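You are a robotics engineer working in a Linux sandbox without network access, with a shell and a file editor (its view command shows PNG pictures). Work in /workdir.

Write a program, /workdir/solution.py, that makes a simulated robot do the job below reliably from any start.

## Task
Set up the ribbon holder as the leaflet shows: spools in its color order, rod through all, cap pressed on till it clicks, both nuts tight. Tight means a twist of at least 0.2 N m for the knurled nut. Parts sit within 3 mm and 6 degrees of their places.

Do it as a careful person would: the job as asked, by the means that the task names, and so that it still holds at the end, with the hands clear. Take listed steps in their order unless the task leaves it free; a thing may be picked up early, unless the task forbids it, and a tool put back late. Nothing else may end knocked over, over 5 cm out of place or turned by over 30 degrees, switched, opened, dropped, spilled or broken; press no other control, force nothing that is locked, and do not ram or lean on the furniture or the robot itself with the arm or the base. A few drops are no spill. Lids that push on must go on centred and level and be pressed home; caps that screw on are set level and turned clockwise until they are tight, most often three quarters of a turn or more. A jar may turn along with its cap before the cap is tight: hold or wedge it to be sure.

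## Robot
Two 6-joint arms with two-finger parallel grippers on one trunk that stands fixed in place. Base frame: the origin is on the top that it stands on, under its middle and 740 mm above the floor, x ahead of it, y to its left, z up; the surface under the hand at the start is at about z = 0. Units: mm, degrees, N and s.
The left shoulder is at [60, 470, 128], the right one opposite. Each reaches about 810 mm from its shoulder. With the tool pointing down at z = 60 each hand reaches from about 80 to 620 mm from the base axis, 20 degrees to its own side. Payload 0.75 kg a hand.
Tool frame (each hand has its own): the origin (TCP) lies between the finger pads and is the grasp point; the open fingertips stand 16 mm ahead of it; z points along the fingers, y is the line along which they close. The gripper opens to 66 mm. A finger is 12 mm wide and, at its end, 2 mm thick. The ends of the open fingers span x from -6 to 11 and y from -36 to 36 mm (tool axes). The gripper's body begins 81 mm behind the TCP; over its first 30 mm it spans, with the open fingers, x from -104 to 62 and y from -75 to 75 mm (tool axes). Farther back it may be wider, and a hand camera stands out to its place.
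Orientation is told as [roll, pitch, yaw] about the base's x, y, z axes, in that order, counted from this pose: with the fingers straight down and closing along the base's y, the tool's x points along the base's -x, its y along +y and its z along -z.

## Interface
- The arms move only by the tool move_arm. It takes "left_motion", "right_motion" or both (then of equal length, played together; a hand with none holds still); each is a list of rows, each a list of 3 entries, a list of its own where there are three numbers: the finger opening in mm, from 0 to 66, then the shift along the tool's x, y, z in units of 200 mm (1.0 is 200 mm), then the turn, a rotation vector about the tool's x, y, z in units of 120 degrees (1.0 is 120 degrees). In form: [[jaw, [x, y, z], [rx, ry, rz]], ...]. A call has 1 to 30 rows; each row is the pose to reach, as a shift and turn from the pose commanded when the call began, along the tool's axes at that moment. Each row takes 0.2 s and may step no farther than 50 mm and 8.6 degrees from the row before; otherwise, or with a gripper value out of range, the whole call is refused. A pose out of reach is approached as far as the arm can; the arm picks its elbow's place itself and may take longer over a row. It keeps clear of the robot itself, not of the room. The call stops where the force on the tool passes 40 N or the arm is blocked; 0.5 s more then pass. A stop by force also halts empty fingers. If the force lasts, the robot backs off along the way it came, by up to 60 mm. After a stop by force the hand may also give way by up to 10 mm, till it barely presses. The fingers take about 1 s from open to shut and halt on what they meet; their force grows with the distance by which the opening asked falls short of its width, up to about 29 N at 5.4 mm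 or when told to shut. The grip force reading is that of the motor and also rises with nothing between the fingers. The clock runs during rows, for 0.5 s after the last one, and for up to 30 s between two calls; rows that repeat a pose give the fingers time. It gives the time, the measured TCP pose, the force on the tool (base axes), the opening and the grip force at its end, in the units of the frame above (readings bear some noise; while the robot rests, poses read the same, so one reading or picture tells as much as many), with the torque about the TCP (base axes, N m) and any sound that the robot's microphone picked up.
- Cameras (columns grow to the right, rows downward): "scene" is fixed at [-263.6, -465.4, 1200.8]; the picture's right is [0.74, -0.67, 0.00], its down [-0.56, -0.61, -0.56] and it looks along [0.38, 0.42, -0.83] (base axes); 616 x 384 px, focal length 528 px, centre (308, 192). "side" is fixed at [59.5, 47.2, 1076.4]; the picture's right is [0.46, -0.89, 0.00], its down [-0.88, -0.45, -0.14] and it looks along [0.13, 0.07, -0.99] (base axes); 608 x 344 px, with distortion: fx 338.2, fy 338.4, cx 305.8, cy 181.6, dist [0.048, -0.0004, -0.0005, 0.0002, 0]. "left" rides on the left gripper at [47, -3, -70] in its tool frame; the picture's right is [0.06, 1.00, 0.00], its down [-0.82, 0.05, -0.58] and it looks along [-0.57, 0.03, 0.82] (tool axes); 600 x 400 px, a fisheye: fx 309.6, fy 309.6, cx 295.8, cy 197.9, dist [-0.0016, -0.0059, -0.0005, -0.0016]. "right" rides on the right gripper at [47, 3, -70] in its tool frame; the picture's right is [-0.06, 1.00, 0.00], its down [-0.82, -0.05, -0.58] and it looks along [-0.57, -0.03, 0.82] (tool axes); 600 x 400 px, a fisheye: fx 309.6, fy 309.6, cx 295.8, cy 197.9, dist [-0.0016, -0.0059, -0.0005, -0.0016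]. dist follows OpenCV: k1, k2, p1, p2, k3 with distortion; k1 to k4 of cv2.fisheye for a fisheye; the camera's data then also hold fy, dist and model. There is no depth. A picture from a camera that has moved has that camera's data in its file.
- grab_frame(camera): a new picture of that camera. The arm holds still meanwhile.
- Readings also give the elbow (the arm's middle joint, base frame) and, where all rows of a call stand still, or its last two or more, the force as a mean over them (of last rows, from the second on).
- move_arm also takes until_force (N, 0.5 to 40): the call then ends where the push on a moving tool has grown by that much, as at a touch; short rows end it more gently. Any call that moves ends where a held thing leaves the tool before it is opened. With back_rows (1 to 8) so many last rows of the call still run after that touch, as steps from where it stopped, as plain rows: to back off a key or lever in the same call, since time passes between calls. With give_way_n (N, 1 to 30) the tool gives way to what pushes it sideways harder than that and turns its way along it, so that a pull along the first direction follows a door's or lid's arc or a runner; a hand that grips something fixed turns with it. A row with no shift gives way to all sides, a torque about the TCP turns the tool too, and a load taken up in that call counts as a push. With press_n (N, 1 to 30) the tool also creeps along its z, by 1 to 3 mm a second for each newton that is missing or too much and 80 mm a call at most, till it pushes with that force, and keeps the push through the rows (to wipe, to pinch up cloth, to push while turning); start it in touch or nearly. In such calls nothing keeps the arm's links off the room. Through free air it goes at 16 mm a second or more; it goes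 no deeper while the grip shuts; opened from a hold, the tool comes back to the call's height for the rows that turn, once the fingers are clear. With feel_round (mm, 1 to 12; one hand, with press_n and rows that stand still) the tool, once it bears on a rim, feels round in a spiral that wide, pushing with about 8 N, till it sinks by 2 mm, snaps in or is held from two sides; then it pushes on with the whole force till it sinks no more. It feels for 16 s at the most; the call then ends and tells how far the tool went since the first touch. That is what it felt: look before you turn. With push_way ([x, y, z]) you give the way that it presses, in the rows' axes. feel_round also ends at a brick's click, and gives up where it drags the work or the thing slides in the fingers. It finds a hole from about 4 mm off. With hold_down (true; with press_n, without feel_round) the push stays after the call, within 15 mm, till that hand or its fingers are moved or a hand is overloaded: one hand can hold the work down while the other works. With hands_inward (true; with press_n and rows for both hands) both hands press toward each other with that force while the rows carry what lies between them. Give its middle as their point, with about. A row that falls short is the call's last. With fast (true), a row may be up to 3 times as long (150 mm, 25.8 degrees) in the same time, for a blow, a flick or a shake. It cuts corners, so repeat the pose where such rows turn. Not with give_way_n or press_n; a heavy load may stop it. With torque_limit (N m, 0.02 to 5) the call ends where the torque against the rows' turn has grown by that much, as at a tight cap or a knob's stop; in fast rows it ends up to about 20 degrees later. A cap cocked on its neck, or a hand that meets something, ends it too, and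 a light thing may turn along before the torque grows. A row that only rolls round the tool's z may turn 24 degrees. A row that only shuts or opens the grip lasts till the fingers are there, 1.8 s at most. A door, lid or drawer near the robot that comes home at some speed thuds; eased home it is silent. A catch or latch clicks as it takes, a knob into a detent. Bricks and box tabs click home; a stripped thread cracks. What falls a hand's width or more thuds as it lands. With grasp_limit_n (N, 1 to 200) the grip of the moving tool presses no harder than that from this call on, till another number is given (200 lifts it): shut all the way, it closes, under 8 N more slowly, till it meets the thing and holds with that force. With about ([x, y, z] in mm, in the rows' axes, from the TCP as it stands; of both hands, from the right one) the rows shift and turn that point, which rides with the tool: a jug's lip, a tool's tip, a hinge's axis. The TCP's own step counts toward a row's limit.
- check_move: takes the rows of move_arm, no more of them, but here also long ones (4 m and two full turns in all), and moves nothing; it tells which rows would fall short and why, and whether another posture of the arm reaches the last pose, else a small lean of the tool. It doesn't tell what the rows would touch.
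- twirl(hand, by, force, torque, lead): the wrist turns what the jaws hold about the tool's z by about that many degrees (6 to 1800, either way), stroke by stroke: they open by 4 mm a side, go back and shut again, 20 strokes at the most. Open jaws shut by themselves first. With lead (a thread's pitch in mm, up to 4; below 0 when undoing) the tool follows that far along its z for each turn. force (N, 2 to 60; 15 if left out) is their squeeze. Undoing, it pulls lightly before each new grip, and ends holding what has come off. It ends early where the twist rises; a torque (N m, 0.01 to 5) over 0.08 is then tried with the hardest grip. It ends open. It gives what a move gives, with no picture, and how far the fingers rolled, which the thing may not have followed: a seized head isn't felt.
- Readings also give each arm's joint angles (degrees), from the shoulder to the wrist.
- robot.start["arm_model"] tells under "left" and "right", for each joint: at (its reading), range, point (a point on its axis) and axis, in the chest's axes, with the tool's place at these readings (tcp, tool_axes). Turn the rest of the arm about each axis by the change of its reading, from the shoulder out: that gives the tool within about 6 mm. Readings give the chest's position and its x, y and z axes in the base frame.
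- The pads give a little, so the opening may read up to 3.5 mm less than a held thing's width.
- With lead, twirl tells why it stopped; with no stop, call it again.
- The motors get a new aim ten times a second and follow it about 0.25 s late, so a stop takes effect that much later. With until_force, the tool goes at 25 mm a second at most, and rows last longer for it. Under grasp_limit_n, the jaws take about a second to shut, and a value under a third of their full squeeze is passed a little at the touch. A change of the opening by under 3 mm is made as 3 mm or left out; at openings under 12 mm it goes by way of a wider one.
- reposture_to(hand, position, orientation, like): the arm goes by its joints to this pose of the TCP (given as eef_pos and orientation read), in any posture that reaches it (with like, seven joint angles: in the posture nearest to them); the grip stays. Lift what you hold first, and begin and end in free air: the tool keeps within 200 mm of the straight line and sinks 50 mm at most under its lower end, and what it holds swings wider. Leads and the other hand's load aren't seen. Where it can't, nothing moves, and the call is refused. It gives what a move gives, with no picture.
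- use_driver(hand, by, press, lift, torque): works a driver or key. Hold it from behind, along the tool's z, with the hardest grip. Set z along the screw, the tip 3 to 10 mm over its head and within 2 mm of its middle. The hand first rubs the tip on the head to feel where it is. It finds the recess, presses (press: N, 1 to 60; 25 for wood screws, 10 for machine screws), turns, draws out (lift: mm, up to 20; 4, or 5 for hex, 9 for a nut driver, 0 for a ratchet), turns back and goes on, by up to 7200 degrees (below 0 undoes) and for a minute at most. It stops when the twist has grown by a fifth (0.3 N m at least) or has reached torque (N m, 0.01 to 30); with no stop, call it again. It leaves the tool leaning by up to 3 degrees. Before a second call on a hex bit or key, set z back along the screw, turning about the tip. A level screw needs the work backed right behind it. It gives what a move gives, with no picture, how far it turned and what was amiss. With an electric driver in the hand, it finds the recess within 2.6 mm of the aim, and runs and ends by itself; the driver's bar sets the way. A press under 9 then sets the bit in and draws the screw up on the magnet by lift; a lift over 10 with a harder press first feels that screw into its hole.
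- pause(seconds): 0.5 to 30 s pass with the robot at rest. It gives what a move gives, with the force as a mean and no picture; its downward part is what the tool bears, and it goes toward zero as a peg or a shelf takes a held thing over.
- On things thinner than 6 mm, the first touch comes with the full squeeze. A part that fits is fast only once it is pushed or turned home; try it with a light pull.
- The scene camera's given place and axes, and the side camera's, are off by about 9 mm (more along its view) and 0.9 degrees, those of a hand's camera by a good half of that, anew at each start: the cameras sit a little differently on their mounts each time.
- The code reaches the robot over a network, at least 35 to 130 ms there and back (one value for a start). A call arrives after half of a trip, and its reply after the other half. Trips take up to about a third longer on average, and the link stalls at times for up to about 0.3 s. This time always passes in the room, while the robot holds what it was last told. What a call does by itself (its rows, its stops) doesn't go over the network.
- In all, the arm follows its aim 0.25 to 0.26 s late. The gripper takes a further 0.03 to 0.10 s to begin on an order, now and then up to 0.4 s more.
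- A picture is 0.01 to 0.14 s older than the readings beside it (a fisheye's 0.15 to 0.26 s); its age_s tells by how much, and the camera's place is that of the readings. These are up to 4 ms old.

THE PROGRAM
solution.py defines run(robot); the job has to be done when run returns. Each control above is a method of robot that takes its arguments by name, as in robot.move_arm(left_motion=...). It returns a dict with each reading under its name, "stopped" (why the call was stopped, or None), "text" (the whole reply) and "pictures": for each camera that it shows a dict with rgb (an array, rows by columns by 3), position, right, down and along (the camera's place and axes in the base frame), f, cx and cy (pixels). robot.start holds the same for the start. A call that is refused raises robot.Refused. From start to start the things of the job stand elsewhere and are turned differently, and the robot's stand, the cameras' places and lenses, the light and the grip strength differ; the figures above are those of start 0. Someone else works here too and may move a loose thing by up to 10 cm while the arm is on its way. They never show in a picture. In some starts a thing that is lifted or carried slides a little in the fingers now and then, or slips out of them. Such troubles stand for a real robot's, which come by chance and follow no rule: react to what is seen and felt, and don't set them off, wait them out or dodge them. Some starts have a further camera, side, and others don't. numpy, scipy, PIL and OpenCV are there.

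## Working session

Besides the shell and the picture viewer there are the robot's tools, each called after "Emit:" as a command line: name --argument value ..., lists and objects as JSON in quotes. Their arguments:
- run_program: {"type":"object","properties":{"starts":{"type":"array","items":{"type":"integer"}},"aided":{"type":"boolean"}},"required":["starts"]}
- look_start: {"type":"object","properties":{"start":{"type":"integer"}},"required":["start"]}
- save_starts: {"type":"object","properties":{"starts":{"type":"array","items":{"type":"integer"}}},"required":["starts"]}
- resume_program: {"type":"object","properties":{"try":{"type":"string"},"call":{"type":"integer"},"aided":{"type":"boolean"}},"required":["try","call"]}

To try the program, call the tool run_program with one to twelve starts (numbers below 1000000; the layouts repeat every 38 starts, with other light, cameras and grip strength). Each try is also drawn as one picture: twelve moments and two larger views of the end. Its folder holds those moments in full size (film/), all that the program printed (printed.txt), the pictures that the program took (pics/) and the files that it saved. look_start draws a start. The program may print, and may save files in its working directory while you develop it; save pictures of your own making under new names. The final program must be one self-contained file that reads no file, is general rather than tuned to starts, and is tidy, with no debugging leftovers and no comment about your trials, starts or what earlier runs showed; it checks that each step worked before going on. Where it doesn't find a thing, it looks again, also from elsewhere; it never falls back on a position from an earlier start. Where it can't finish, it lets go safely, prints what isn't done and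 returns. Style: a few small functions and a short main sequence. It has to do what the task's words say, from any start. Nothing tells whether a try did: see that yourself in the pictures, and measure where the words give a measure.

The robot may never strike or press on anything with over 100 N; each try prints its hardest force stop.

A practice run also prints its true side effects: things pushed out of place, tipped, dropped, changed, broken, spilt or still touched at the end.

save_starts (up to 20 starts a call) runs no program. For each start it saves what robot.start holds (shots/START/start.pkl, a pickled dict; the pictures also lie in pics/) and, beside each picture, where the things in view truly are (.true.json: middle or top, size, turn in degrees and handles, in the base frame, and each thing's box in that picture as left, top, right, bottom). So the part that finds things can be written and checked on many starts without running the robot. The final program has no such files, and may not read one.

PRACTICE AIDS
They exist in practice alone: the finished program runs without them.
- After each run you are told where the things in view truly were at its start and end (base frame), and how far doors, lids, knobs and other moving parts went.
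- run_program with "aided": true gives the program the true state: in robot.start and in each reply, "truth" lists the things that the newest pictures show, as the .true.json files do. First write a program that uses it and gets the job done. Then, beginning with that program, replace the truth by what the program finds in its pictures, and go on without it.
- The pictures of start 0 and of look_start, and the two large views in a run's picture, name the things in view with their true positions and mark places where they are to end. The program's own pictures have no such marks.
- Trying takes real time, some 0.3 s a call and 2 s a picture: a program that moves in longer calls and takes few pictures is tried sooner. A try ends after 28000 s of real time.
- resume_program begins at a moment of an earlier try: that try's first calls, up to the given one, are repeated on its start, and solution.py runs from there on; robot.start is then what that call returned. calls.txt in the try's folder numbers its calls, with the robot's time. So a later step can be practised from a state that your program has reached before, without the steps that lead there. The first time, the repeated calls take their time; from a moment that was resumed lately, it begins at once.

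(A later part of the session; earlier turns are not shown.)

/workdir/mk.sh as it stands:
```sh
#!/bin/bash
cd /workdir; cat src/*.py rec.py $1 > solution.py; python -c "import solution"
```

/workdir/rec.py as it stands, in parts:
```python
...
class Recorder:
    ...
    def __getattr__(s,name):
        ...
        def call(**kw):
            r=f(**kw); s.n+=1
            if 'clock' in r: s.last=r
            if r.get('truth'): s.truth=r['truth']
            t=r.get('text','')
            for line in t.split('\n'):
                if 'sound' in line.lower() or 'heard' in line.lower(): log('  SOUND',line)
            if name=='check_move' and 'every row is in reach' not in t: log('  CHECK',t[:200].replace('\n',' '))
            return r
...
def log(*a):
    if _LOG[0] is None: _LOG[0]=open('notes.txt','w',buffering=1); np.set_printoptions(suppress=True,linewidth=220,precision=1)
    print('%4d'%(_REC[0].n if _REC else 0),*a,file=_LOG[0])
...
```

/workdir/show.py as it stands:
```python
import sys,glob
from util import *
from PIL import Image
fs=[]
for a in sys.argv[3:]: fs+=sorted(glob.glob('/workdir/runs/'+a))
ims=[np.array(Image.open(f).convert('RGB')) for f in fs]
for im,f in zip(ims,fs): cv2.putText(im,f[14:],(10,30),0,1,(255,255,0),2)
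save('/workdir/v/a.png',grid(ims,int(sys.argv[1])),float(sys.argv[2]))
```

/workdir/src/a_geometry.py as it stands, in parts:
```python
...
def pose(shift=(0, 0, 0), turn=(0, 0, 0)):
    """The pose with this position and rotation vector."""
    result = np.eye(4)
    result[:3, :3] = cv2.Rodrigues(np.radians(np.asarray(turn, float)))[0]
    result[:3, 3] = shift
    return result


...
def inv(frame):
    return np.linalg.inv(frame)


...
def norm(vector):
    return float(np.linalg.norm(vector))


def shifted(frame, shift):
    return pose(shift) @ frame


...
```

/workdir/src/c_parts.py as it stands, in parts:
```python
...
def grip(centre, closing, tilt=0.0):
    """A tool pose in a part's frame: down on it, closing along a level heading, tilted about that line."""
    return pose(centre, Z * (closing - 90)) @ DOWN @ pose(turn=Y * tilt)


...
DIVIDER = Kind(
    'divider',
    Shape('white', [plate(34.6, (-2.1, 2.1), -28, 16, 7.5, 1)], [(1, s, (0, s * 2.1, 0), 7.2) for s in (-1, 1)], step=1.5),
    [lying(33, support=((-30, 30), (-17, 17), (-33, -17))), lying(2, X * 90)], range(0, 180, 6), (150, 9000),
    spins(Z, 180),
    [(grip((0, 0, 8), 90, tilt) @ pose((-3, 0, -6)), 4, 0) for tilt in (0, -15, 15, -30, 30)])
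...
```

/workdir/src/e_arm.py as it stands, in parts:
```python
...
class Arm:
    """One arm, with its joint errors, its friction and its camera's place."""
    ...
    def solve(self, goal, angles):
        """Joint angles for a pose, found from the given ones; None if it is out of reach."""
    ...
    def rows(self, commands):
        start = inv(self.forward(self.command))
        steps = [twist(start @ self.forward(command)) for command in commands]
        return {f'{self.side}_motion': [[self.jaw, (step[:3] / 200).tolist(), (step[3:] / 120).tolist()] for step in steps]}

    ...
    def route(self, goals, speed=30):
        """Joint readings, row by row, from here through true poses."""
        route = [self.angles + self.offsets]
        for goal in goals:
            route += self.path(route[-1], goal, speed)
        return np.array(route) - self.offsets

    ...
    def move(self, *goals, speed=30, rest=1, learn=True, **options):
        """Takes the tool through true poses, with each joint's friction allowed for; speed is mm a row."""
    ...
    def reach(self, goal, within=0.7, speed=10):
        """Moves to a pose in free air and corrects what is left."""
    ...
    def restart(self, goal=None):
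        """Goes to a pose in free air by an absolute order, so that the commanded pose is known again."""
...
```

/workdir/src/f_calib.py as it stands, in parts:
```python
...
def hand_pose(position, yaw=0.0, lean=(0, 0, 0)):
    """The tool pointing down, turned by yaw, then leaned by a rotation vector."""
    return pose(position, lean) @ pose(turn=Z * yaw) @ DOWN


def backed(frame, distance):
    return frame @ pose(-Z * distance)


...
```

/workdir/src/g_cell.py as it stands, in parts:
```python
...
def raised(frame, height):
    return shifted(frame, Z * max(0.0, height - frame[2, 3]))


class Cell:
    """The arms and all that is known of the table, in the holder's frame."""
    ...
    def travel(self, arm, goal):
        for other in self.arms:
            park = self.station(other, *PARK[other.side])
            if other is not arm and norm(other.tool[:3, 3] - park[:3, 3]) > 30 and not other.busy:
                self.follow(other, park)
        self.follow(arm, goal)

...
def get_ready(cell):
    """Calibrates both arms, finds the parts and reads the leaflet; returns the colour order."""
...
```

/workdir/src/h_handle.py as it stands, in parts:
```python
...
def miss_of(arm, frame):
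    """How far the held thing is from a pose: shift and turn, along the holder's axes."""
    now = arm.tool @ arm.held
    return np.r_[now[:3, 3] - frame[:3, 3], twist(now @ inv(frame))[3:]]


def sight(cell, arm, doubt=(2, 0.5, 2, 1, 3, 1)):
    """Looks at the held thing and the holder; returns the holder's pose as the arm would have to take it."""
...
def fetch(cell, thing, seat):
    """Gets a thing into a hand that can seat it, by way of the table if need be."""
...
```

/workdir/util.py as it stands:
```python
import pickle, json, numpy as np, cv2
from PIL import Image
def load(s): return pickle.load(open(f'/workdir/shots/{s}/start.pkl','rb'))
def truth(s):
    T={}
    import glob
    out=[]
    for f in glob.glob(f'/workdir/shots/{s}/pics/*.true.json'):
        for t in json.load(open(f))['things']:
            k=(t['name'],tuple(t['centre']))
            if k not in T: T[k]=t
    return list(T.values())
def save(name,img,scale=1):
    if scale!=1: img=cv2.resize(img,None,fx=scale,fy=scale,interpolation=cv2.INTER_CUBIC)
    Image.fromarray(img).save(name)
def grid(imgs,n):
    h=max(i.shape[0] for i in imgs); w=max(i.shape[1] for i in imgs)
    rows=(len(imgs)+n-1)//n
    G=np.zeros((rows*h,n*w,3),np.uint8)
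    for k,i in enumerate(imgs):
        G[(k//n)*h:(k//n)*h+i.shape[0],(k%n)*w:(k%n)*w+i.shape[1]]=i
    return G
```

```bash
cd /workdir && tail -n 22 runs/011_start0/notes.txt | cut -c1-200; echo; sed -n '/ time/,$p' runs/011_start2/notes.txt | cut -c1-200
```

```text
 207   refused [-190.4  258.2   46.3  168.9   45.3  -22.4]
 208   CHECK left hand would fall short: row 27, 28, 29, 30 (row 27: the arm would meet the robot's body; short by 11.0 mm and 0.0 degrees; no clear posture reaches the last pose from here)
 208   refused [-184.4  261.7   43.4   39.  -145.5   10.2]
 209   CHECK left hand would fall short: row 28, 29, 30 (row 28: the arm would meet the robot's body; short by 14.0 mm and 0.0 degrees; no clear posture reaches the last pose from here)
 209   refused [-194.1  256.1   43.4 -161.1  -43.   -43. ]
 210   CHECK left hand would fall short: row 27, 28, 29, 30 (row 27: the arm would meet the robot's body; short by 13.0 mm and 0.0 degrees; no clear posture reaches the last pose from here)
 210   refused [-189.6  258.7   46.4  -38.9  145.7   10.7]
 211   CHECK left hand would fall short: row 29, 30 (row 29: the arm would meet the robot's body; short by 31.0 mm and 0.0 degrees; no clear posture reaches the last pose from here)
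 211   refused [-188.9  259.1   46.4  161.2   43.2  -43.4]
 211 Traceback (most recent call last):
  File "solution.py", line 1313, in run
    for y in (-57,-19,19,57): step(DIVIDER,pose((0,y,38)),set_in,RAIL_TOP-FLOOR)
                              ~~~~^^^^^^^^^^^^^^^^^^^^^^^^^^^^^^^^^^^^^^^^^^^^^^
  File "solution.py", line 1310, in step
    arm,goal=fetch(cell,thing,seat); how(cell,arm,goal,*a); log('time',round(time.time()-_T0))
             ~~~~~^^^^^^^^^^^^^^^^^
  File "solution.py", line 1175, in fetch
    return pick(cell, thing, options)
  File "solution.py", line 1095, in pick
    raise Trouble(f'no arm can take the {thing.kind.name}')
<run_path>.Trouble: no arm can take the divider


 113 time 132.1176130771637
 114 pick divider left cost 6 [-136.7  118.8   46.1   13.4  179.4    0.5]
 120   seen 0.86 [-0.3 -0.2  0.3] [0.  0.  0.4]
 121   reach 1 [ 0.1 -0.9  0.5  0.   0.2  0.1]
 124   reach 3 [-0.1  0.2  0.5 -0.  -0.  -0.1]
 125   closed 2.4 [-0.4 -0.9 -0.6  0.2  0.   0.3] [ 1.8 -2.2 -0.2]
 130   sight 0.77 20 [0.  0.6 0.2 0.2 0.  0.5] | holder 0.96 174 [-0.7  0.  -0.4  0.1 -0.   0. ]
 135   reach 5 [ 0.5  1.1  1.4 -0.2  0.1  0. ]
 136   entering [-0.1  0.1 14.   0.1 -0.1  0.3] [-0.3 -0.4 12.6]
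 137   down [-0.1 -2.6 14.1 -0.9 -0.5  0.2] [ 0.6 -2.8 21.4]
 142   check 1.0 46 [ 1.   0.   0.9 -0.6  0.5 -0.1]
 142 time 174
 143 pick divider left cost 5 [-132.   152.5   45.9   13.2  179.5    0. ]
 147   seen 0.8 [0.1 0.6 0.1] [0.  0.  0.7]
 148   reach 1 [ 0.2 -0.1 -2.1  0.3 -0.1 -0.1]
 153   reach 5 [-0.9 -0.6  0.   0.1 -0.1  0.3]
 154   closed 2.4 [ 0.9  0.7 -0.1 -0.1  0.1 -0.3] [ 2.6 -4.1  0.2]
 159   sight 1.0 27 [ 0.1  0.   0.3 -0.   0.4  0. ] | holder 0.95 184 [-0.5  0.  -0.2  0.2  0.   0.1]
 163   reach 4 [ 0.  -0.1 -0.3 -0.  -0.  -0.1]
 164   entering [ 0.3 -2.1 13.9 -0.5 -0.  -0.4] [ 1.  -2.2 15.7]
 165   down [ 0.8 -4.  13.5 -1.2 -0.7  0. ] [-1.7  0.4 20.7]
 170   check 0.02 1 [ 0.  -0.1 -0.   0.   0.   0. ]
 170 time 206
 171 pick divider left cost 5 [-127.   185.9   47.    12.7  179.5    0.2]
 175   seen 0.85 [-0.9  0.7 -0. ] [-0.   0.   0.3]
 177   reach 2 [-1.3 -0.4 -1.   0.1 -0.1  0.4]
 180   reach 3 [ 0.   0.3  0.7 -0.   0.1 -0. ]
 181   closed 3.0 [ 1.   0.5  1.  -0.3  0.4 -0. ] [ 1.9 -2.8  0.3]
 186   sight 0.17 5 [-0.4 -0.1 -0.4 -0.  -0.3 -0.2] | holder 0.8 130 [-0.4  0.  -0.2  0.1  0.   0. ]
 191   reach 5 [ 0.3 -1.6 -0.6  0.4 -0.  -0. ]
 192   entering [-0.1 -2.2 17.3 -0.8 -0.4 -0.1] [-0.9 -2.7 23.5]
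 193   down [ 0.5 -4.8 16.9 -1.7 -1.2 -0.1] [-3.3 -1.9 33.3]
 198   check 0.09 4 [ 1.5 -1.3  0.1  0.4 -0.7  0.3]
 198 time 242
 199 pick divider left cost 4 [-121.9  219.3   46.4  -12.9 -179.5    0. ]
 203   seen 0.83 [-0.9  1.1  0. ] [0.  0.  0.4]
 205   reach 2 [-0.5 -0.2 -1.   0.2  0.1 -0.1]
 209   reach 4 [ 0.2  0.3  1.  -0.1  0.2  0.1]
 210   closed 2.4 [ 0.1  0.3 -0.8  0.  -0.1 -0. ] [-0.8  2.   0.3]
 215   sight 0.25 6 [ 0.  -0.1 -0.1 -0.   0.  -0.2] | holder 0.61 59 [-0.2  0.1 -0.2  0.   0.   0. ]
 220   reach 5 [ 0.4  0.1 -0.4 -0.   0.1 -0.1]
 221   entering [ 0.5 -2.7 18.3 -0.5 -0.5 -0.1] [-3.   1.2 30.5]
 222 STOPPED left stopped in row 6 (left hand): the force on the tool passed its limit at 44 N (the readings are from after the stop); the commanded pose is now the measured one
 222   down [ 1.  -2.8 18.6 -1.  -1.1 -0.1] [-2.3  3.4 -2.2]
 227   check 0.02 1 [-0.6  2.6  0.1 -0.4 -0.  -1.5]
 227 time 279
 228 pick red spool right cost 2 [-185.1 -369.9   40.   136.1 -117.8    0. ]
 234   seen 0.47 [-0.5 -1.1  0.8] [-0.2 -0.   0.7]
 235   reach 1 [-0.4 -0.4 -1.   0.1 -0.1  0.2]
 240   reach 5 [ 0.7 -0.8 -0.8 -0.  -0.1 -0. ]
 241   closed 54.8 [-1.5  0.3  0.5  0.2 -0.2 -0.1] [-0.7  0.7  5.6]
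 248   reach 4 [-0.8  0.3  0.6 -0.  -0.   0. ]
 249   laid [ 0.2  0.2  1.1  0.2 -0.1  0.1] [0.7 0.1 1.9]
 253   CHECK left hand would fall short: row 19, 20, 21, 22, 23, 24, 25, 26, 27, 28, 29, 30 (row 19: the arm would meet the other arm; short by 31.0 mm and 6.0 degrees; no clear posture reaches the la
 253   refused [-171.7 -108.2   35.8 -127.1 -127.3   -0.3]
 254   CHECK left hand would fall short: row 20, 21, 22, 23, 24, 25, 26, 27, 28, 29, 30 (row 20: the arm would meet the other arm; short by 4.0 mm and 1.0 degrees; no clear posture reaches the last po
 254   refused [-171.7 -102.2   35.8 -127.2  127.1    0.2]
 255   CHECK left hand would fall short: row 18, 19, 20, 21, 22, 23, 24, 25, 26, 27, 28, 29, 30 (row 18: the arm would meet the other arm; short by 22.0 mm and 4.0 degrees; no clear posture reaches th
 255   refused [-173.  -108.2   35.6  122.1  122.2   11. ]
 256   CHECK left hand would fall short: row 19, 20, 21, 22, 23, 24, 25, 26, 27, 28, 29, 30 (row 19: the arm would meet the other arm; short by 22.0 mm and 4.0 degrees; no clear posture reaches the la
 256   refused [-170.3 -108.2   35.6 -121.9 -122.1   10.4]
 257   CHECK left hand would fall short: row 20, 21, 22, 23, 24, 25, 26, 27, 28, 29, 30 (row 20: the arm would meet the other arm; short by 10.0 mm and 2.0 degrees; no clear posture reaches the last p
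 257   refused [-170.3 -102.2   35.7  122.3 -122.1  -10.9]
 257 Traceback (most recent call last):
  File "solution.py", line 1314, in run
    for c,y in zip(order,(76,38,0,-38,-76)): step(SPOOLS[c],pose((0,y,38.2)),set_in,50)
                                             ~~~~^^^^^^^^^^^^^^^^^^^^^^^^^^^^^^^^^^^^^^
  File "solution.py", line 1310, in step
    arm,goal=fetch(cell,thing,seat); how(cell,arm,goal,*a); log('time',round(time.time()-_T0))
             ~~~~~^^^^^^^^^^^^^^^^^
  File "solution.py", line 1175, in fetch
    return pick(cell, thing, options)
  File "solution.py", line 1095, in pick
    raise Trouble(f'no arm can take the {thing.kind.name}')
<run_path>.Trouble: no arm can take the red spool
```

```bash
cd /workdir && head -5 runs/011_start2/notes.txt | cut -c1-200; python show.py 2 0.75 '011_start2/k01[345]*_[sc][ih]*.jpg' '011_start2/k0170*.jpg'
```

```text
   4 left spot 0.7328767123287672 428 [ 6.9 -8.7  2.5  0.3 -3.4 -1.4]
  28 11 [18.6 -1.3  1.6  0.   0.   0.8 -0.   0.1  0.4  3.1  1.7  0.8 -7.6  4.   0.1 -0.3 -0.4  0.1] rms 0.370258960487254
  53 11 [-14.2  -4.4  -3.3  -0.2   0.2  -0.    0.   -0.1   0.1  -1.8   1.9  -1.   -1.2  -3.5   2.9   0.3  -0.5  -0.3] rms 0.33541875015126377
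 113 leaflet [150.6 -57.7   1.1   0.2  -0.4  -4.7] 0.6869095816464238 509
 113 order ['red', 'orange', 'yellow', 'green', 'blue'] [2. 2. 1. 2. 2.] [2. 2. 1. 2. 2.]
```

View /workdir/v/a.png

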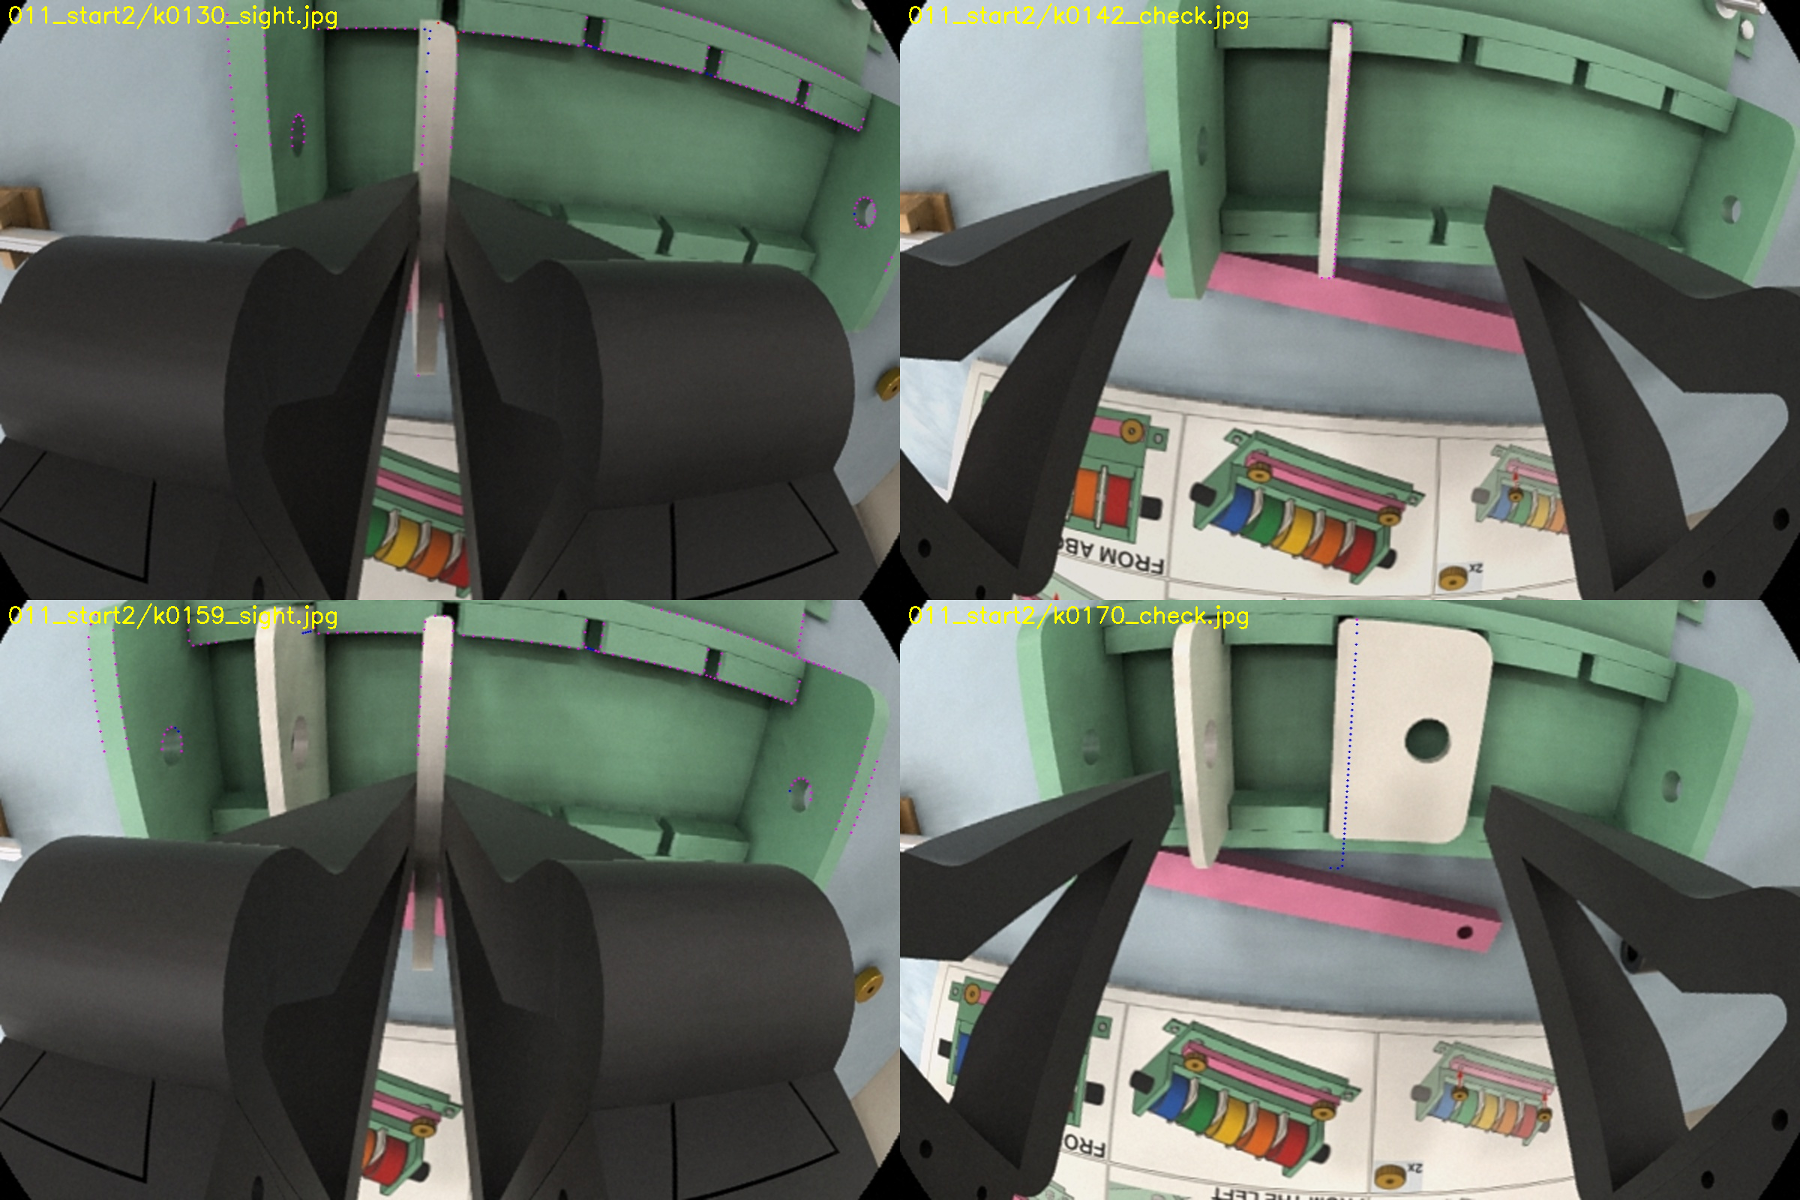

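```bash
cd /workdir && cat > exp7.py <<'EOF'
def run(robot):
    robot=Recorder(robot); cell=Cell(robot); L=cell.left
    data=[]
    play=L.play
    def logged(commands,**o):
        a=L.angles.copy(); play(commands,**o); data.append((a,np.array(commands),L.angles.copy(),o,TAG[0]))
    TAG=['']; L.play=logged
    try:
        order=get_ready(cell); log('time',time.time()-_T0)
        seat=pose((0,-19,38))
        D=[t for t in cell.loose if t.kind is DIVIDER]
        t=min(D,key=lambda t:norm(t.frame[:3,3]-L.shoulder))
        if norm((t.frame[:3,3]-L.shoulder)[:2])<170:
          for jaw in (66.,16.):
            for side in (0,8,15):
              row=''
              for s in (0,180):
                for tilt in (-50,-35,-20,0,20,35,50):
                    f=t.frame@pose(turn=Z*s); out=np.sign((f[:3,3]-L.shoulder)@f[:3,1])
                    tool=f@pose((0,0,8),-X*out*side)@grip((0,0,0),90,tilt)@pose((-3,0,-6))
                    L.jaw=jaw
                    try:
                        r=L.route([raised(backed(tool,45),160),backed(tool,45),tool])
                        x=robot._r.check_move(**L.rows(r[np.linspace(0,len(r)-1,31).round().astype(int)[1:]]+L.bias))['text']
                        row+=' ok ' if 'every row' in x else ' %s'%x.split('fall short: row ')[1][:2]+' '
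                    except Trouble: row+=' ik '
                row+='|'
              log(jaw,side,row)
          L.jaw=66.
        thing=min(D,key=lambda t:norm(t.frame[:3,3]))
        arm,seat=fetch(cell,thing,seat)
        cell.travel(arm, shifted(seat, Z * 26) @ inv(arm.held))
        seat = sight(cell, arm) @ seat
        tool = seat @ inv(arm.held)
        for dx,dy in ((0,0),(0,1),(0,-1),(1,0),(-1,0),(0,2),(0,-2),(2,0),(-2,0),(0,0),(2,2),(0,0)):
            TAG[0]='free'
            t=shifted(tool,(dx,dy,0))
            arm.reach(shifted(t,Z*17),0.4); a=miss_of(arm,seat)
            TAG[0]='contact'
            arm.move(shifted(t,Z*10),speed=2,learn=False); m=miss_of(arm,seat)
            log('try',dx,dy,'from',a,'to',m,arm.force,'IN' if m[2]<12.3 else 'BLOCKED')
            if m[2]>12.3:
                c=arm.reply['clock']
                arm.play([arm.command]*3,press_n=6,feel_round=4)
                log('   felt',miss_of(arm,seat),arm.force,round(arm.reply['clock']-c,1),repr(arm.reply['text'][:260]))
                arm.command=arm.angles+arm.bias
                arm.move(shifted(arm.tool,Z*30),speed=5,learn=False); arm.restart()
                arm.move(shifted(tool,Z*26)); sight(cell,arm)
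                tool = seat @ inv(arm.held)
            else: arm.move(shifted(t,Z*22),speed=4,learn=False)
    except Exception: log(traceback.format_exc())
    pickle.dump(data,open('moves.pkl','wb'))
EOF
./mk.sh exp7.py
```

```text
(no output)
```

Emit:
run_program --starts '[0,2]'

```text
start 0: the program ran to its end; ended at 309 s after 312 calls; force stops 0; side effects: rd divider3 is still touched; picture: runs/012_start0/film.png
truly, at the start (base frame, mm): spool divider middle [158.0, 368.0, 27.0], turned -61.0 degrees; spool divider middle [174.0, 338.0, 27.0], turned -61.0 degrees; spool divider middle [191.0, 308.0, 27.0], turned -61.0 degrees; spool divider middle [207.0, 279.0, 27.0], turned -61.0 degrees; small ribbon spool middle [168.0, -135.0, 33.0], turned -160.0 degrees; small ribbon spool middle [112.0, 20.0, 33.0], turned -160.0 degrees; small ribbon spool middle [187.0, -186.0, 33.0], turned -160.0 degrees; small ribbon spool middle [131.0, -31.0, 33.0], turned -160.0 degrees; small ribbon spool middle [149.0, -83.0, 33.0], turned -160.0 degrees; spool rod middle [355.0, -167.0, 22.0], turned -158.0 degrees; guide bar middle [436.0, 134.0, 6.0], turned -96.0 degrees; rod cap middle [309.0, 354.0, 11.0], turned -156.0 degrees; knurled nut middle [468.0, 377.0, 7.0], turned 56.0 degrees; knurled nut middle [303.0, 461.0, 7.0], turned 140.0 degrees; divider block middle [183.0, 323.0, 8.0], turned -61.0 degrees; spool cradle middle [148.0, -83.0, 7.0], turned -70.0 degrees
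truly, at the end (base frame, mm): spool divider middle [158.0, 368.0, 27.0], turned -61.0 degrees; spool divider middle [174.0, 338.0, 27.0], turned -61.0 degrees; spool divider middle [191.0, 308.0, 27.0], turned -61.0 degrees; spool divider middle [348.0, 90.0, 57.0], turned -90.0 degrees; small ribbon spool middle [168.0, -135.0, 33.0], turned -160.0 degrees; small ribbon spool middle [112.0, 20.0, 33.0], turned -160.0 degrees; small ribbon spool middle [187.0, -186.0, 33.0], turned -160.0 degrees; small ribbon spool middle [131.0, -31.0, 33.0], turned -160.0 degrees; small ribbon spool middle [149.0, -83.0, 33.0], turned -160.0 degrees; spool rod middle [355.0, -167.0, 22.0], turned -158.0 degrees; guide bar middle [436.0, 134.0, 6.0], turned -96.0 degrees; rod cap middle [309.0, 354.0, 11.0], turned -156.0 degrees; knurled nut middle [468.0, 377.0, 7.0], turned 56.0 degrees; knurled nut middle [303.0, 461.0, 7.0], turned 140.0 degrees; leaflet middle [601.0, 127.0, 133.0], turned -93.0 degrees; rod rest middle [356.0, -169.0, 12.0], turned -68.0 degrees

start 2: the program ran to its end; ended at 329 s after 235 calls; force stops 0; side effects: rd divider3 is still touched; rd divider3 does not stay where it was left; picture: runs/012_start2/film.png
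truly, at the start (base frame, mm): spool divider middle [223.0, 330.0, 27.0], turned -98.0 degrees; spool divider middle [218.0, 296.0, 27.0], turned -98.0 degrees; spool divider middle [213.0, 262.0, 27.0], turned -98.0 degrees; spool divider middle [208.0, 229.0, 27.0], turned -98.0 degrees; small ribbon spool middle [162.0, -263.0, 33.0], turned -171.0 degrees; small ribbon spool middle [137.0, -100.0, 33.0], turned -171.0 degrees; small ribbon spool middle [171.0, -317.0, 33.0], turned -171.0 degrees; small ribbon spool middle [145.0, -154.0, 33.0], turned -171.0 degrees; small ribbon spool middle [154.0, -209.0, 33.0], turned -171.0 degrees; spool rod middle [382.0, -214.0, 22.0], turned 175.0 degrees; guide bar middle [420.0, 71.0, 6.0], turned 78.0 degrees; rod cap middle [447.0, 261.0, 11.0], turned -171.0 degrees; knurled nut middle [474.0, 390.0, 7.0], turned -97.0 degrees; knurled nut middle [288.0, 389.0, 7.0], turned -45.0 degrees; rod rest middle [383.0, -216.0, 12.0], turned -95.0 degrees; leaflet middle [593.0, 44.0, 133.0], turned -95.0 degrees
truly, at the end (base frame, mm): spool divider middle [222.0, 331.0, 27.0], turned -98.0 degrees; spool divider middle [218.0, 297.0, 27.0], turned -98.0 degrees; spool divider middle [213.0, 263.0, 27.0], turned -98.0 degrees; spool divider middle [342.0, 93.0, 59.0], turned -91.0 degrees; small ribbon spool middle [162.0, -263.0, 33.0], turned -171.0 degrees; small ribbon spool middle [137.0, -100.0, 33.0], turned -171.0 degrees; small ribbon spool middle [171.0, -317.0, 33.0], turned -171.0 degrees; small ribbon spool middle [145.0, -154.0, 33.0], turned -171.0 degrees; small ribbon spool middle [154.0, -209.0, 33.0], turned -171.0 degrees; spool rod middle [382.0, -214.0, 22.0], turned 175.0 degrees; guide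 bar middle [420.0, 71.0, 6.0], turned 78.0 degrees; rod cap middle [447.0, 261.0, 11.0], turned -171.0 degrees; knurled nut middle [474.0, 390.0, 7.0], turned -97.0 degrees; knurled nut middle [288.0, 389.0, 7.0], turned -45.0 degrees; divider block middle [215.0, 280.0, 8.0], turned -98.0 degrees; leaflet middle [593.0, 44.0, 133.0], turned -95.0 degrees
```

```bash
cd /workdir && for s in 0 2; do sed -n '/ time/,$p' runs/012_start$s/notes.txt | grep -v reach | cut -c1-330; done
```

```text
 113 time 160.1089141368866
 113 66.0 0  28  28  27  26  24  25  26 | 28  28  28  28  28  28  28 |
 113 66.0 8  28  27  27  27  24  27  28 | 29  29  28  28  28  28  28 |
 113 66.0 15  27  27  27  28  27  27  29 | 29  29  29  29  28  28  28 |
 113 16.0 0  28  28  27  26  24  25  26 | 28  28  28  28  28  28  28 |
 113 16.0 8  28  27  27  27  24  27  28 | 29  29  28  28  28  28  28 |
 113 16.0 15  27  27  27  28  27  27  29 | 29  29  29  29  28  28  28 |
 114 pick divider left cost 7 [-138.1  170.7   45.6   43.1 -174.8   -0. ]
 120   seen 0.88 [0.7 0.3 0.4] [-0.   0.   0.9]
 129   closed 2.2 [ 0.4  0.3  0.7 -0.  -0.   0.2] [-2.3  4.8  0. ]
 134   sight 0.88 14 [-0.1 -0.  -0.1 -0.1  0.3  0.1] | holder 0.93 431 [-0.3 -0.1 -0.1  0.1  0.   0.1]
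 140 try 0 0 from [-1.   0.7 15.6  0.2  0.2  0. ] to [ 0.8 -0.8 13.1 -0.2 -0.3  0.1] [-0.1  1.4  4.5] BLOCKED
 141 STOPPED left stopped in row 3 (left hand): it sank and bears again, or is held from two sides; the commanded pose is now the measured one
 141    felt [-2.5 -1.8  6.1 -0.4  0.2  0.1] [ 2.7 -2.4  2.7] 7.9 'clock: 208.7\nleft_eef_pos: [349.5, 90.4, 57.9]\nleft_orientation: [0.4, -0.3, 2.3]\nleft_force: [2.7, -2.4, 2.7]\nleft_mean force: [-5.42, 1.83, 8.97]\nleft_ft_torque: [0.21, 0.07, 0.0]\nleft_opening: 1.9\nleft_grip_force: 28.6\nleft_joint angles: [52.9, 28.8, 0
 146   sight 1.0 27 [-0.9  0.  -0.5  0.1 -1.8 -0. ] | holder 0.91 341 [-0.4 -0.1 -0.   0.1 -0.   0. ]
 152 try 0 1 from [ 0.6  0.6 16.9 -0.1 -0.1 -0. ] to [-0.5  0.6 10.3  0.1  0.  -0.1] [ 1.  -2.7  2.7] IN
 159 try 0 -1 from [ 0.7 -1.1 17.  -0.1 -0.1 -0.1] to [ 0.5  1.  10.8  0.  -0.1  0.1] [ 1.  -2.5  2.6] IN
 166 try 1 0 from [ 1.5 -0.2 16.8  0.   0.   0.1] to [ 2.3 -0.7 11.  -0.2 -0.1  0.2] [ 1.6 -2.5  3. ] IN
 173 try -1 0 from [-0.8  1.2 16.   0.1 -0.1 -0. ] to [-0.  -0.2 11.9 -0.1 -0.2 -0. ] [ 0.7 -0.2  3.3] IN
 180 try 0 2 from [ 0.5  1.1 16.9 -0.   0.   0.1] to [ 0.   1.8 12.2 -0.2 -0.1  0.2] [ 1.6 -2.7 11.7] IN
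 187 try 0 -2 from [-0.4 -1.9 16.7  0.1 -0.  -0.3] to [ 0.9 -3.5 13.  -0.2 -0.2  0.2] [ 0.7 -2.6  3.3] BLOCKED
 188 STOPPED left stopped in row 3 (left hand): it sank and bears again, or is held from two sides; the commanded pose is now the measured one
 188    felt [ 2.6 -0.9 -2.2 -0.3 -0.2  0.5] [ 2.6 -2.1  3.5] 6.8 'clock: 265.4\nleft_eef_pos: [353.5, 91.3, 49.3]\nleft_orientation: [0.6, 1.1, 2.6]\nleft_force: [2.6, -2.1, 3.5]\nleft_mean force: [0.67, -1.51, 8.82]\nleft_ft_torque: [0.06, 0.13, 0.03]\nleft_opening: 1.9\nleft_grip_force: 29.2\nleft_joint angles: [52.0, 30.4, 0
 193   sight 1.0 28 [ 1.   0.  -0.7 -0.   1.4  0.4] | holder 0.91 443 [-0.4 -0.3  0.1  0.1  0.   0. ]
 199 try 2 0 from [ 1.7  1.4 17.  -0.2 -0.1 -0. ] to [ 1.8 -0.7 10.7 -0.1 -0.2  0. ] [-4.4  4.4  1.3] IN
 206 try -2 0 from [-1.6  0.1 16.3  0.2  0.   0. ] to [-0.7  0.1 11.2  0.  -0.3  0. ] [ 3.8 -1.8  4.9] IN
 213 try 0 0 from [ 0.  -0.5 17.2 -0.2 -0.  -0.1] to [ 0.1 -0.2 10.3 -0.1 -0.1  0.2] [ 3.1 -2.3  5.8] IN
 220 try 2 2 from [ 2.3  1.1 16.9 -0.2 -0.  -0.3] to [ 0.7  1.2 12.2 -0.1  0.  -0. ] [ 0.9 -2.4 13.7] IN
 227 try 0 0 from [ 0.6  0.  16.4 -0.1 -0.2 -0. ] to [ 0.4 -0.  11.2  0.2 -0.  -0. ] [ 1.1 -2.2  3.6] IN
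 113 time 156.8485553264618
 114 pick divider left cost 6 [-136.1  118.8   46.2   13.6  179.4    0.7]
 120   seen 0.89 [-1.  -0.1  0.2] [0.  0.  0.6]
 125   closed 2.4 [-0.3 -0.2 -0.2  0.2 -0.1  0.1] [ 0.4 -0.9  0.1]
 130   sight 1.0 25 [-0.1 -0.   0.6  0.   0.  -0.1] | holder 0.97 203 [-0.5 -0.1 -0.1  0.2 -0.  -0. ]
 136 try 0 0 from [ 0.3  0.  17.3  0.1 -0.1  0.1] to [ 0.2 -0.5 10.3  0.3  0.2 -0.1] [ 1.  -2.4  3.5] IN
 142 try 0 1 from [ 0.   1.  17.   0.1 -0.  -0.1] to [ 0.6  0.2 11.7 -0.1 -0.1 -0. ] [ 1.4 -3.7  3.3] IN
 147 try 0 -1 from [-0.1 -1.  16.9  0.  -0.   0.1] to [ 0.6 -2.2 12.9  0.  -0.1  0.1] [ 1.3 -1.8  9.6] BLOCKED
 148 STOPPED left stopped in row 3 (left hand): it sank and bears again, or is held from two sides; the commanded pose is now the measured one
 148    felt [ 0.7 -1.6 -0.5  0.1 -0.2 -0.1] [ 2.5 -3.   2.1] 3.6 'clock: 210.3\nleft_eef_pos: [348.4, 81.0, 53.9]\nleft_orientation: [0.2, -3.8, -3.0]\nleft_force: [2.5, -3.0, 2.1]\nleft_mean force: [0.94, -1.16, 7.11]\nleft_ft_torque: [0.12, 0.05, -0.04]\nleft_opening: 2.4\nleft_grip_force: 23.1\nleft_joint angles: [54.7, 28.9
 153   sight 1.0 22 [-0.3 -0.2 -1.6 -0.1  0.7 -0.2] | holder 0.97 232 [-0.2  0.2 -0.2  0.2  0.  -0. ]
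 159 try 1 0 from [ 0.5  0.9 16.4  0.1  0.1  0.2] to [ 0.4  0.1  9.5 -0.1 -0.1 -0. ] [ 1.7 -3.6  3.2] IN
 165 try -1 0 from [-1.3  0.1 17.3  0.1  0.1  0. ] to [-0.6 -0.3  9.8  0.1 -0.2  0.1] [ 0.9 -0.5  3.1] IN
 172 try 0 2 from [-0.1  1.3 17.6 -0.2  0.1  0.3] to [-0.4  0.2 10.5 -0.1  0.1 -0.2] [ 0.8 -2.5  2.5] IN
 179 try 0 -2 from [ 1.  -2.6 18.4 -0.  -0.2 -0.1] to [-0.3 -1.2  8.5  0.3  0.  -0.1] [ 1.3 -2.   2.4] IN
 186 try 2 0 from [ 2.3  1.  17.9  0.3 -0.1 -0. ] to [ 0.8 -0.9 12.4 -0.3 -0.   0. ] [ 0.7 -1.3  8.9] BLOCKED
 187 STOPPED left stopped in row 3 (left hand): it sank and bears again, or is held from two sides; the commanded pose is now the measured one
 187    felt [ 1.  -1.2  0.8 -0.5  0.3 -0.1] [ 2.1 -2.2  4.2] 3.2 'clock: 258.1\nleft_eef_pos: [348.5, 81.6, 53.6]\nleft_orientation: [-0.6, -4.0, -3.1]\nleft_force: [2.1, -2.2, 4.2]\nleft_mean force: [0.32, -2.12, 7.24]\nleft_ft_torque: [0.04, 0.31, -0.01]\nleft_opening: 2.4\nleft_grip_force: 23.2\nleft_joint angles: [54.5, 28.
 192   sight 0.95 21 [-0.6  0.   0.2 -0.1 -1.4  0.2] | holder 0.96 229 [-0.6 -0.  -0.4  0.1  0.   0.1]
 198 try -2 0 from [-2.1 -0.4 17.4 -0.1 -0.1 -0.1] to [-1.3 -0.7 13.5 -0.4 -0.1  0.1] [0.4 0.3 7.4] BLOCKED
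 199 STOPPED left stopped in row 3 (left hand): it sank and bears again, or is held from two sides; the commanded pose is now the measured one
 199    felt [ 3.6 -2.1  6.1 -0.4 -0.7 -0.4] [ 0.8 -1.1  1.3] 9.1 'clock: 279.2\nleft_eef_pos: [350.5, 80.9, 59.1]\nleft_orientation: [-0.5, -3.6, -3.2]\nleft_force: [0.8, -1.1, 1.3]\nleft_mean force: [1.98, -0.57, 8.44]\nleft_ft_torque: [0.04, 0.1, -0.17]\nleft_opening: 2.2\nleft_grip_force: 22.9\nleft_joint angles: [54.3, 28.5
 204   sight 0.82 9 [-0.9 -0.8 -1.  -0.3  0.8 -1.2] | holder 0.94 236 [-0.5 -0.1 -0.4  0.2  0.1  0. ]
 210 try 0 0 from [-0.1 -0.1 17.   0.  -0.   0.2] to [-0.9 -0.9  9.9 -0.1  0.3 -0.2] [ 1.8 -2.4  4.3] IN
 217 try 2 2 from [-0.4  0.7 17.2 -0.   0.3 -0.2] to [-1.9  0.3 15.1 -0.4  0.1 -0. ] [-8.1 -5.4 20.2] BLOCKED
 218 STOPPED left stopped in row 3 (left hand): it sank and bears again, or is held from two sides; the commanded pose is now the measured one
 218    felt [-2.4  4.1 10.1  0.4 -0.3 -0.1] [ 0.8 -1.1  4.5] 8.9 'clock: 308.7\nleft_eef_pos: [343.8, 87.5, 62.2]\nleft_orientation: [0.2, -3.9, -4.1]\nleft_force: [0.8, -1.1, 4.5]\nleft_mean force: [-5.15, -1.27, 9.26]\nleft_ft_torque: [0.09, 0.29, -0.04]\nleft_opening: 2.2\nleft_grip_force: 23.3\nleft_joint angles: [54.7, 26.
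 223   sight 0.8 8 [-1.   0.1 -0.  -0.1 -0.1  0.3] | holder 0.94 216 [-0.4  0.2 -0.2  0.1 -0.   0.1]
 229 try 0 0 from [ 0.5  0.5 16.3  0.1 -0.2 -0. ] to [-0.7 -0.1 15.2 -0.   0.1 -0.1] [-2.4  0.3 12.5] BLOCKED
 230 STOPPED left stopped in row 3 (left hand): it sank and bears again, or is held from two sides; the commanded pose is now the measured one
 230    felt [-1.4 -0.4  9.5 -0.4  1.  -0.2] [ 2.8 -4.5  7.5] 2.5 'clock: 323.2\nleft_eef_pos: [344.0, 83.5, 61.2]\nleft_orientation: [-0.8, -2.6, -3.8]\nleft_force: [2.8, -4.5, 7.5]\nleft_mean force: [0.25, -1.25, 9.64]\nleft_ft_torque: [0.31, 0.45, -0.05]\nleft_opening: 2.2\nleft_grip_force: 23.1\nleft_joint angles: [54.3, 27.
 235   sight 0.8 8 [-0.5 -0.1 -0.2 -0.1  0.1 -0.1] | holder 0.9 149 [-0.5 -0.1 -0.1  0.1 -0.1  0. ]
```

```bash
cd /workdir && cat > exp8.py <<'EOF'
import re
def run(robot):
    robot=Recorder(robot); L=Arm(robot,'left'); L.base=np.eye(4)
    S=L.shoulder*[1,1,0]; out=pose(turn=Z*-46)[:3,0]; n=0
    L.restart(hand_pose(S+out*260+Z*200,-46))
    for jaw in (16.,):
      L.jaw=jaw
      for z in (15,45,100):
        for lean in (-25,0,15,30,45):
          row=''
          for yaw in (0,45,75,90,105,135,170):
            def tool(r): return hand_pose(S+out*r+Z*z,-46+yaw,np.cross(Z,out)*lean)
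            try:
                r=list(L.route([tool(270)],60)[1:]); k=len(r); a=r[-1]; rs=np.linspace(260,50,22)
                r=[r[i] for i in np.linspace(0,k-1,8).round().astype(int)]
                for rr in rs:
                    b=L.solve(tool(rr),a); a=a if b is None else b; r.append(a)
                x=robot._r.check_move(**L.rows(r))['text']
                if 'every row' in x: row+='   ok '
                else:
                    i=int(re.search(r'\(row (\d+)',x).group(1)); row+=' %4d%s'%(rs[i-9] if i>8 else -1,'b' if 'body' in x else 's' if 'itself' in x else '?')
                    if 'body' not in x and n<3: n+=1; log(x[:300])
            except Trouble: row+='   ik '
          log(z,lean,row)
EOF
./mk.sh exp8.py
```

```text
(no output)
```

Emit:
run_program --starts '[0]'

```text
start 0: the program ran to its end; ended at 9 s after 99 calls; force stops 0; side effects: none; picture: runs/013_start0/film.png
truly, at the start (base frame, mm): spool divider middle [158.0, 368.0, 27.0], turned -61.0 degrees; spool divider middle [174.0, 338.0, 27.0], turned -61.0 degrees; spool divider middle [191.0, 308.0, 27.0], turned -61.0 degrees; spool divider middle [207.0, 279.0, 27.0], turned -61.0 degrees; small ribbon spool middle [168.0, -135.0, 33.0], turned -160.0 degrees; small ribbon spool middle [112.0, 20.0, 33.0], turned -160.0 degrees; small ribbon spool middle [187.0, -186.0, 33.0], turned -160.0 degrees; small ribbon spool middle [131.0, -31.0, 33.0], turned -160.0 degrees; small ribbon spool middle [149.0, -83.0, 33.0], turned -160.0 degrees; spool rod middle [355.0, -167.0, 22.0], turned -158.0 degrees; guide bar middle [436.0, 134.0, 6.0], turned -96.0 degrees; rod cap middle [309.0, 354.0, 11.0], turned -156.0 degrees; knurled nut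 middle [468.0, 377.0, 7.0], turned 56.0 degrees; knurled nut middle [303.0, 461.0, 7.0], turned 140.0 degrees; divider block middle [183.0, 323.0, 8.0], turned -61.0 degrees; spool cradle middle [148.0, -83.0, 7.0], turned -70.0 degrees
truly, at the end (base frame, mm): spool divider middle [158.0, 368.0, 27.0], turned -61.0 degrees; spool divider middle [174.0, 338.0, 27.0], turned -61.0 degrees; spool divider middle [191.0, 308.0, 27.0], turned -61.0 degrees; spool divider middle [207.0, 279.0, 27.0], turned -61.0 degrees; small ribbon spool middle [168.0, -135.0, 33.0], turned -160.0 degrees; small ribbon spool middle [112.0, 20.0, 33.0], turned -160.0 degrees; small ribbon spool middle [187.0, -186.0, 33.0], turned -160.0 degrees; small ribbon spool middle [131.0, -31.0, 33.0], turned -160.0 degrees; small ribbon spool middle [149.0, -83.0, 33.0], turned -160.0 degrees; spool rod middle [355.0, -167.0, 22.0], turned -158.0 degrees; guide bar middle [436.0, 134.0, 6.0], turned -96.0 degrees; rod cap middle [309.0, 354.0, 11.0], turned -156.0 degrees; knurled nut middle [468.0, 377.0, 7.0], turned 56.0 degrees; knurled nut middle [303.0, 461.0, 7.0], turned 140.0 degrees; divider block middle [183.0, 323.0, 8.0], turned -61.0 degrees; spool cradle middle [148.0, -83.0, 7.0], turned -70.0 degrees
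```

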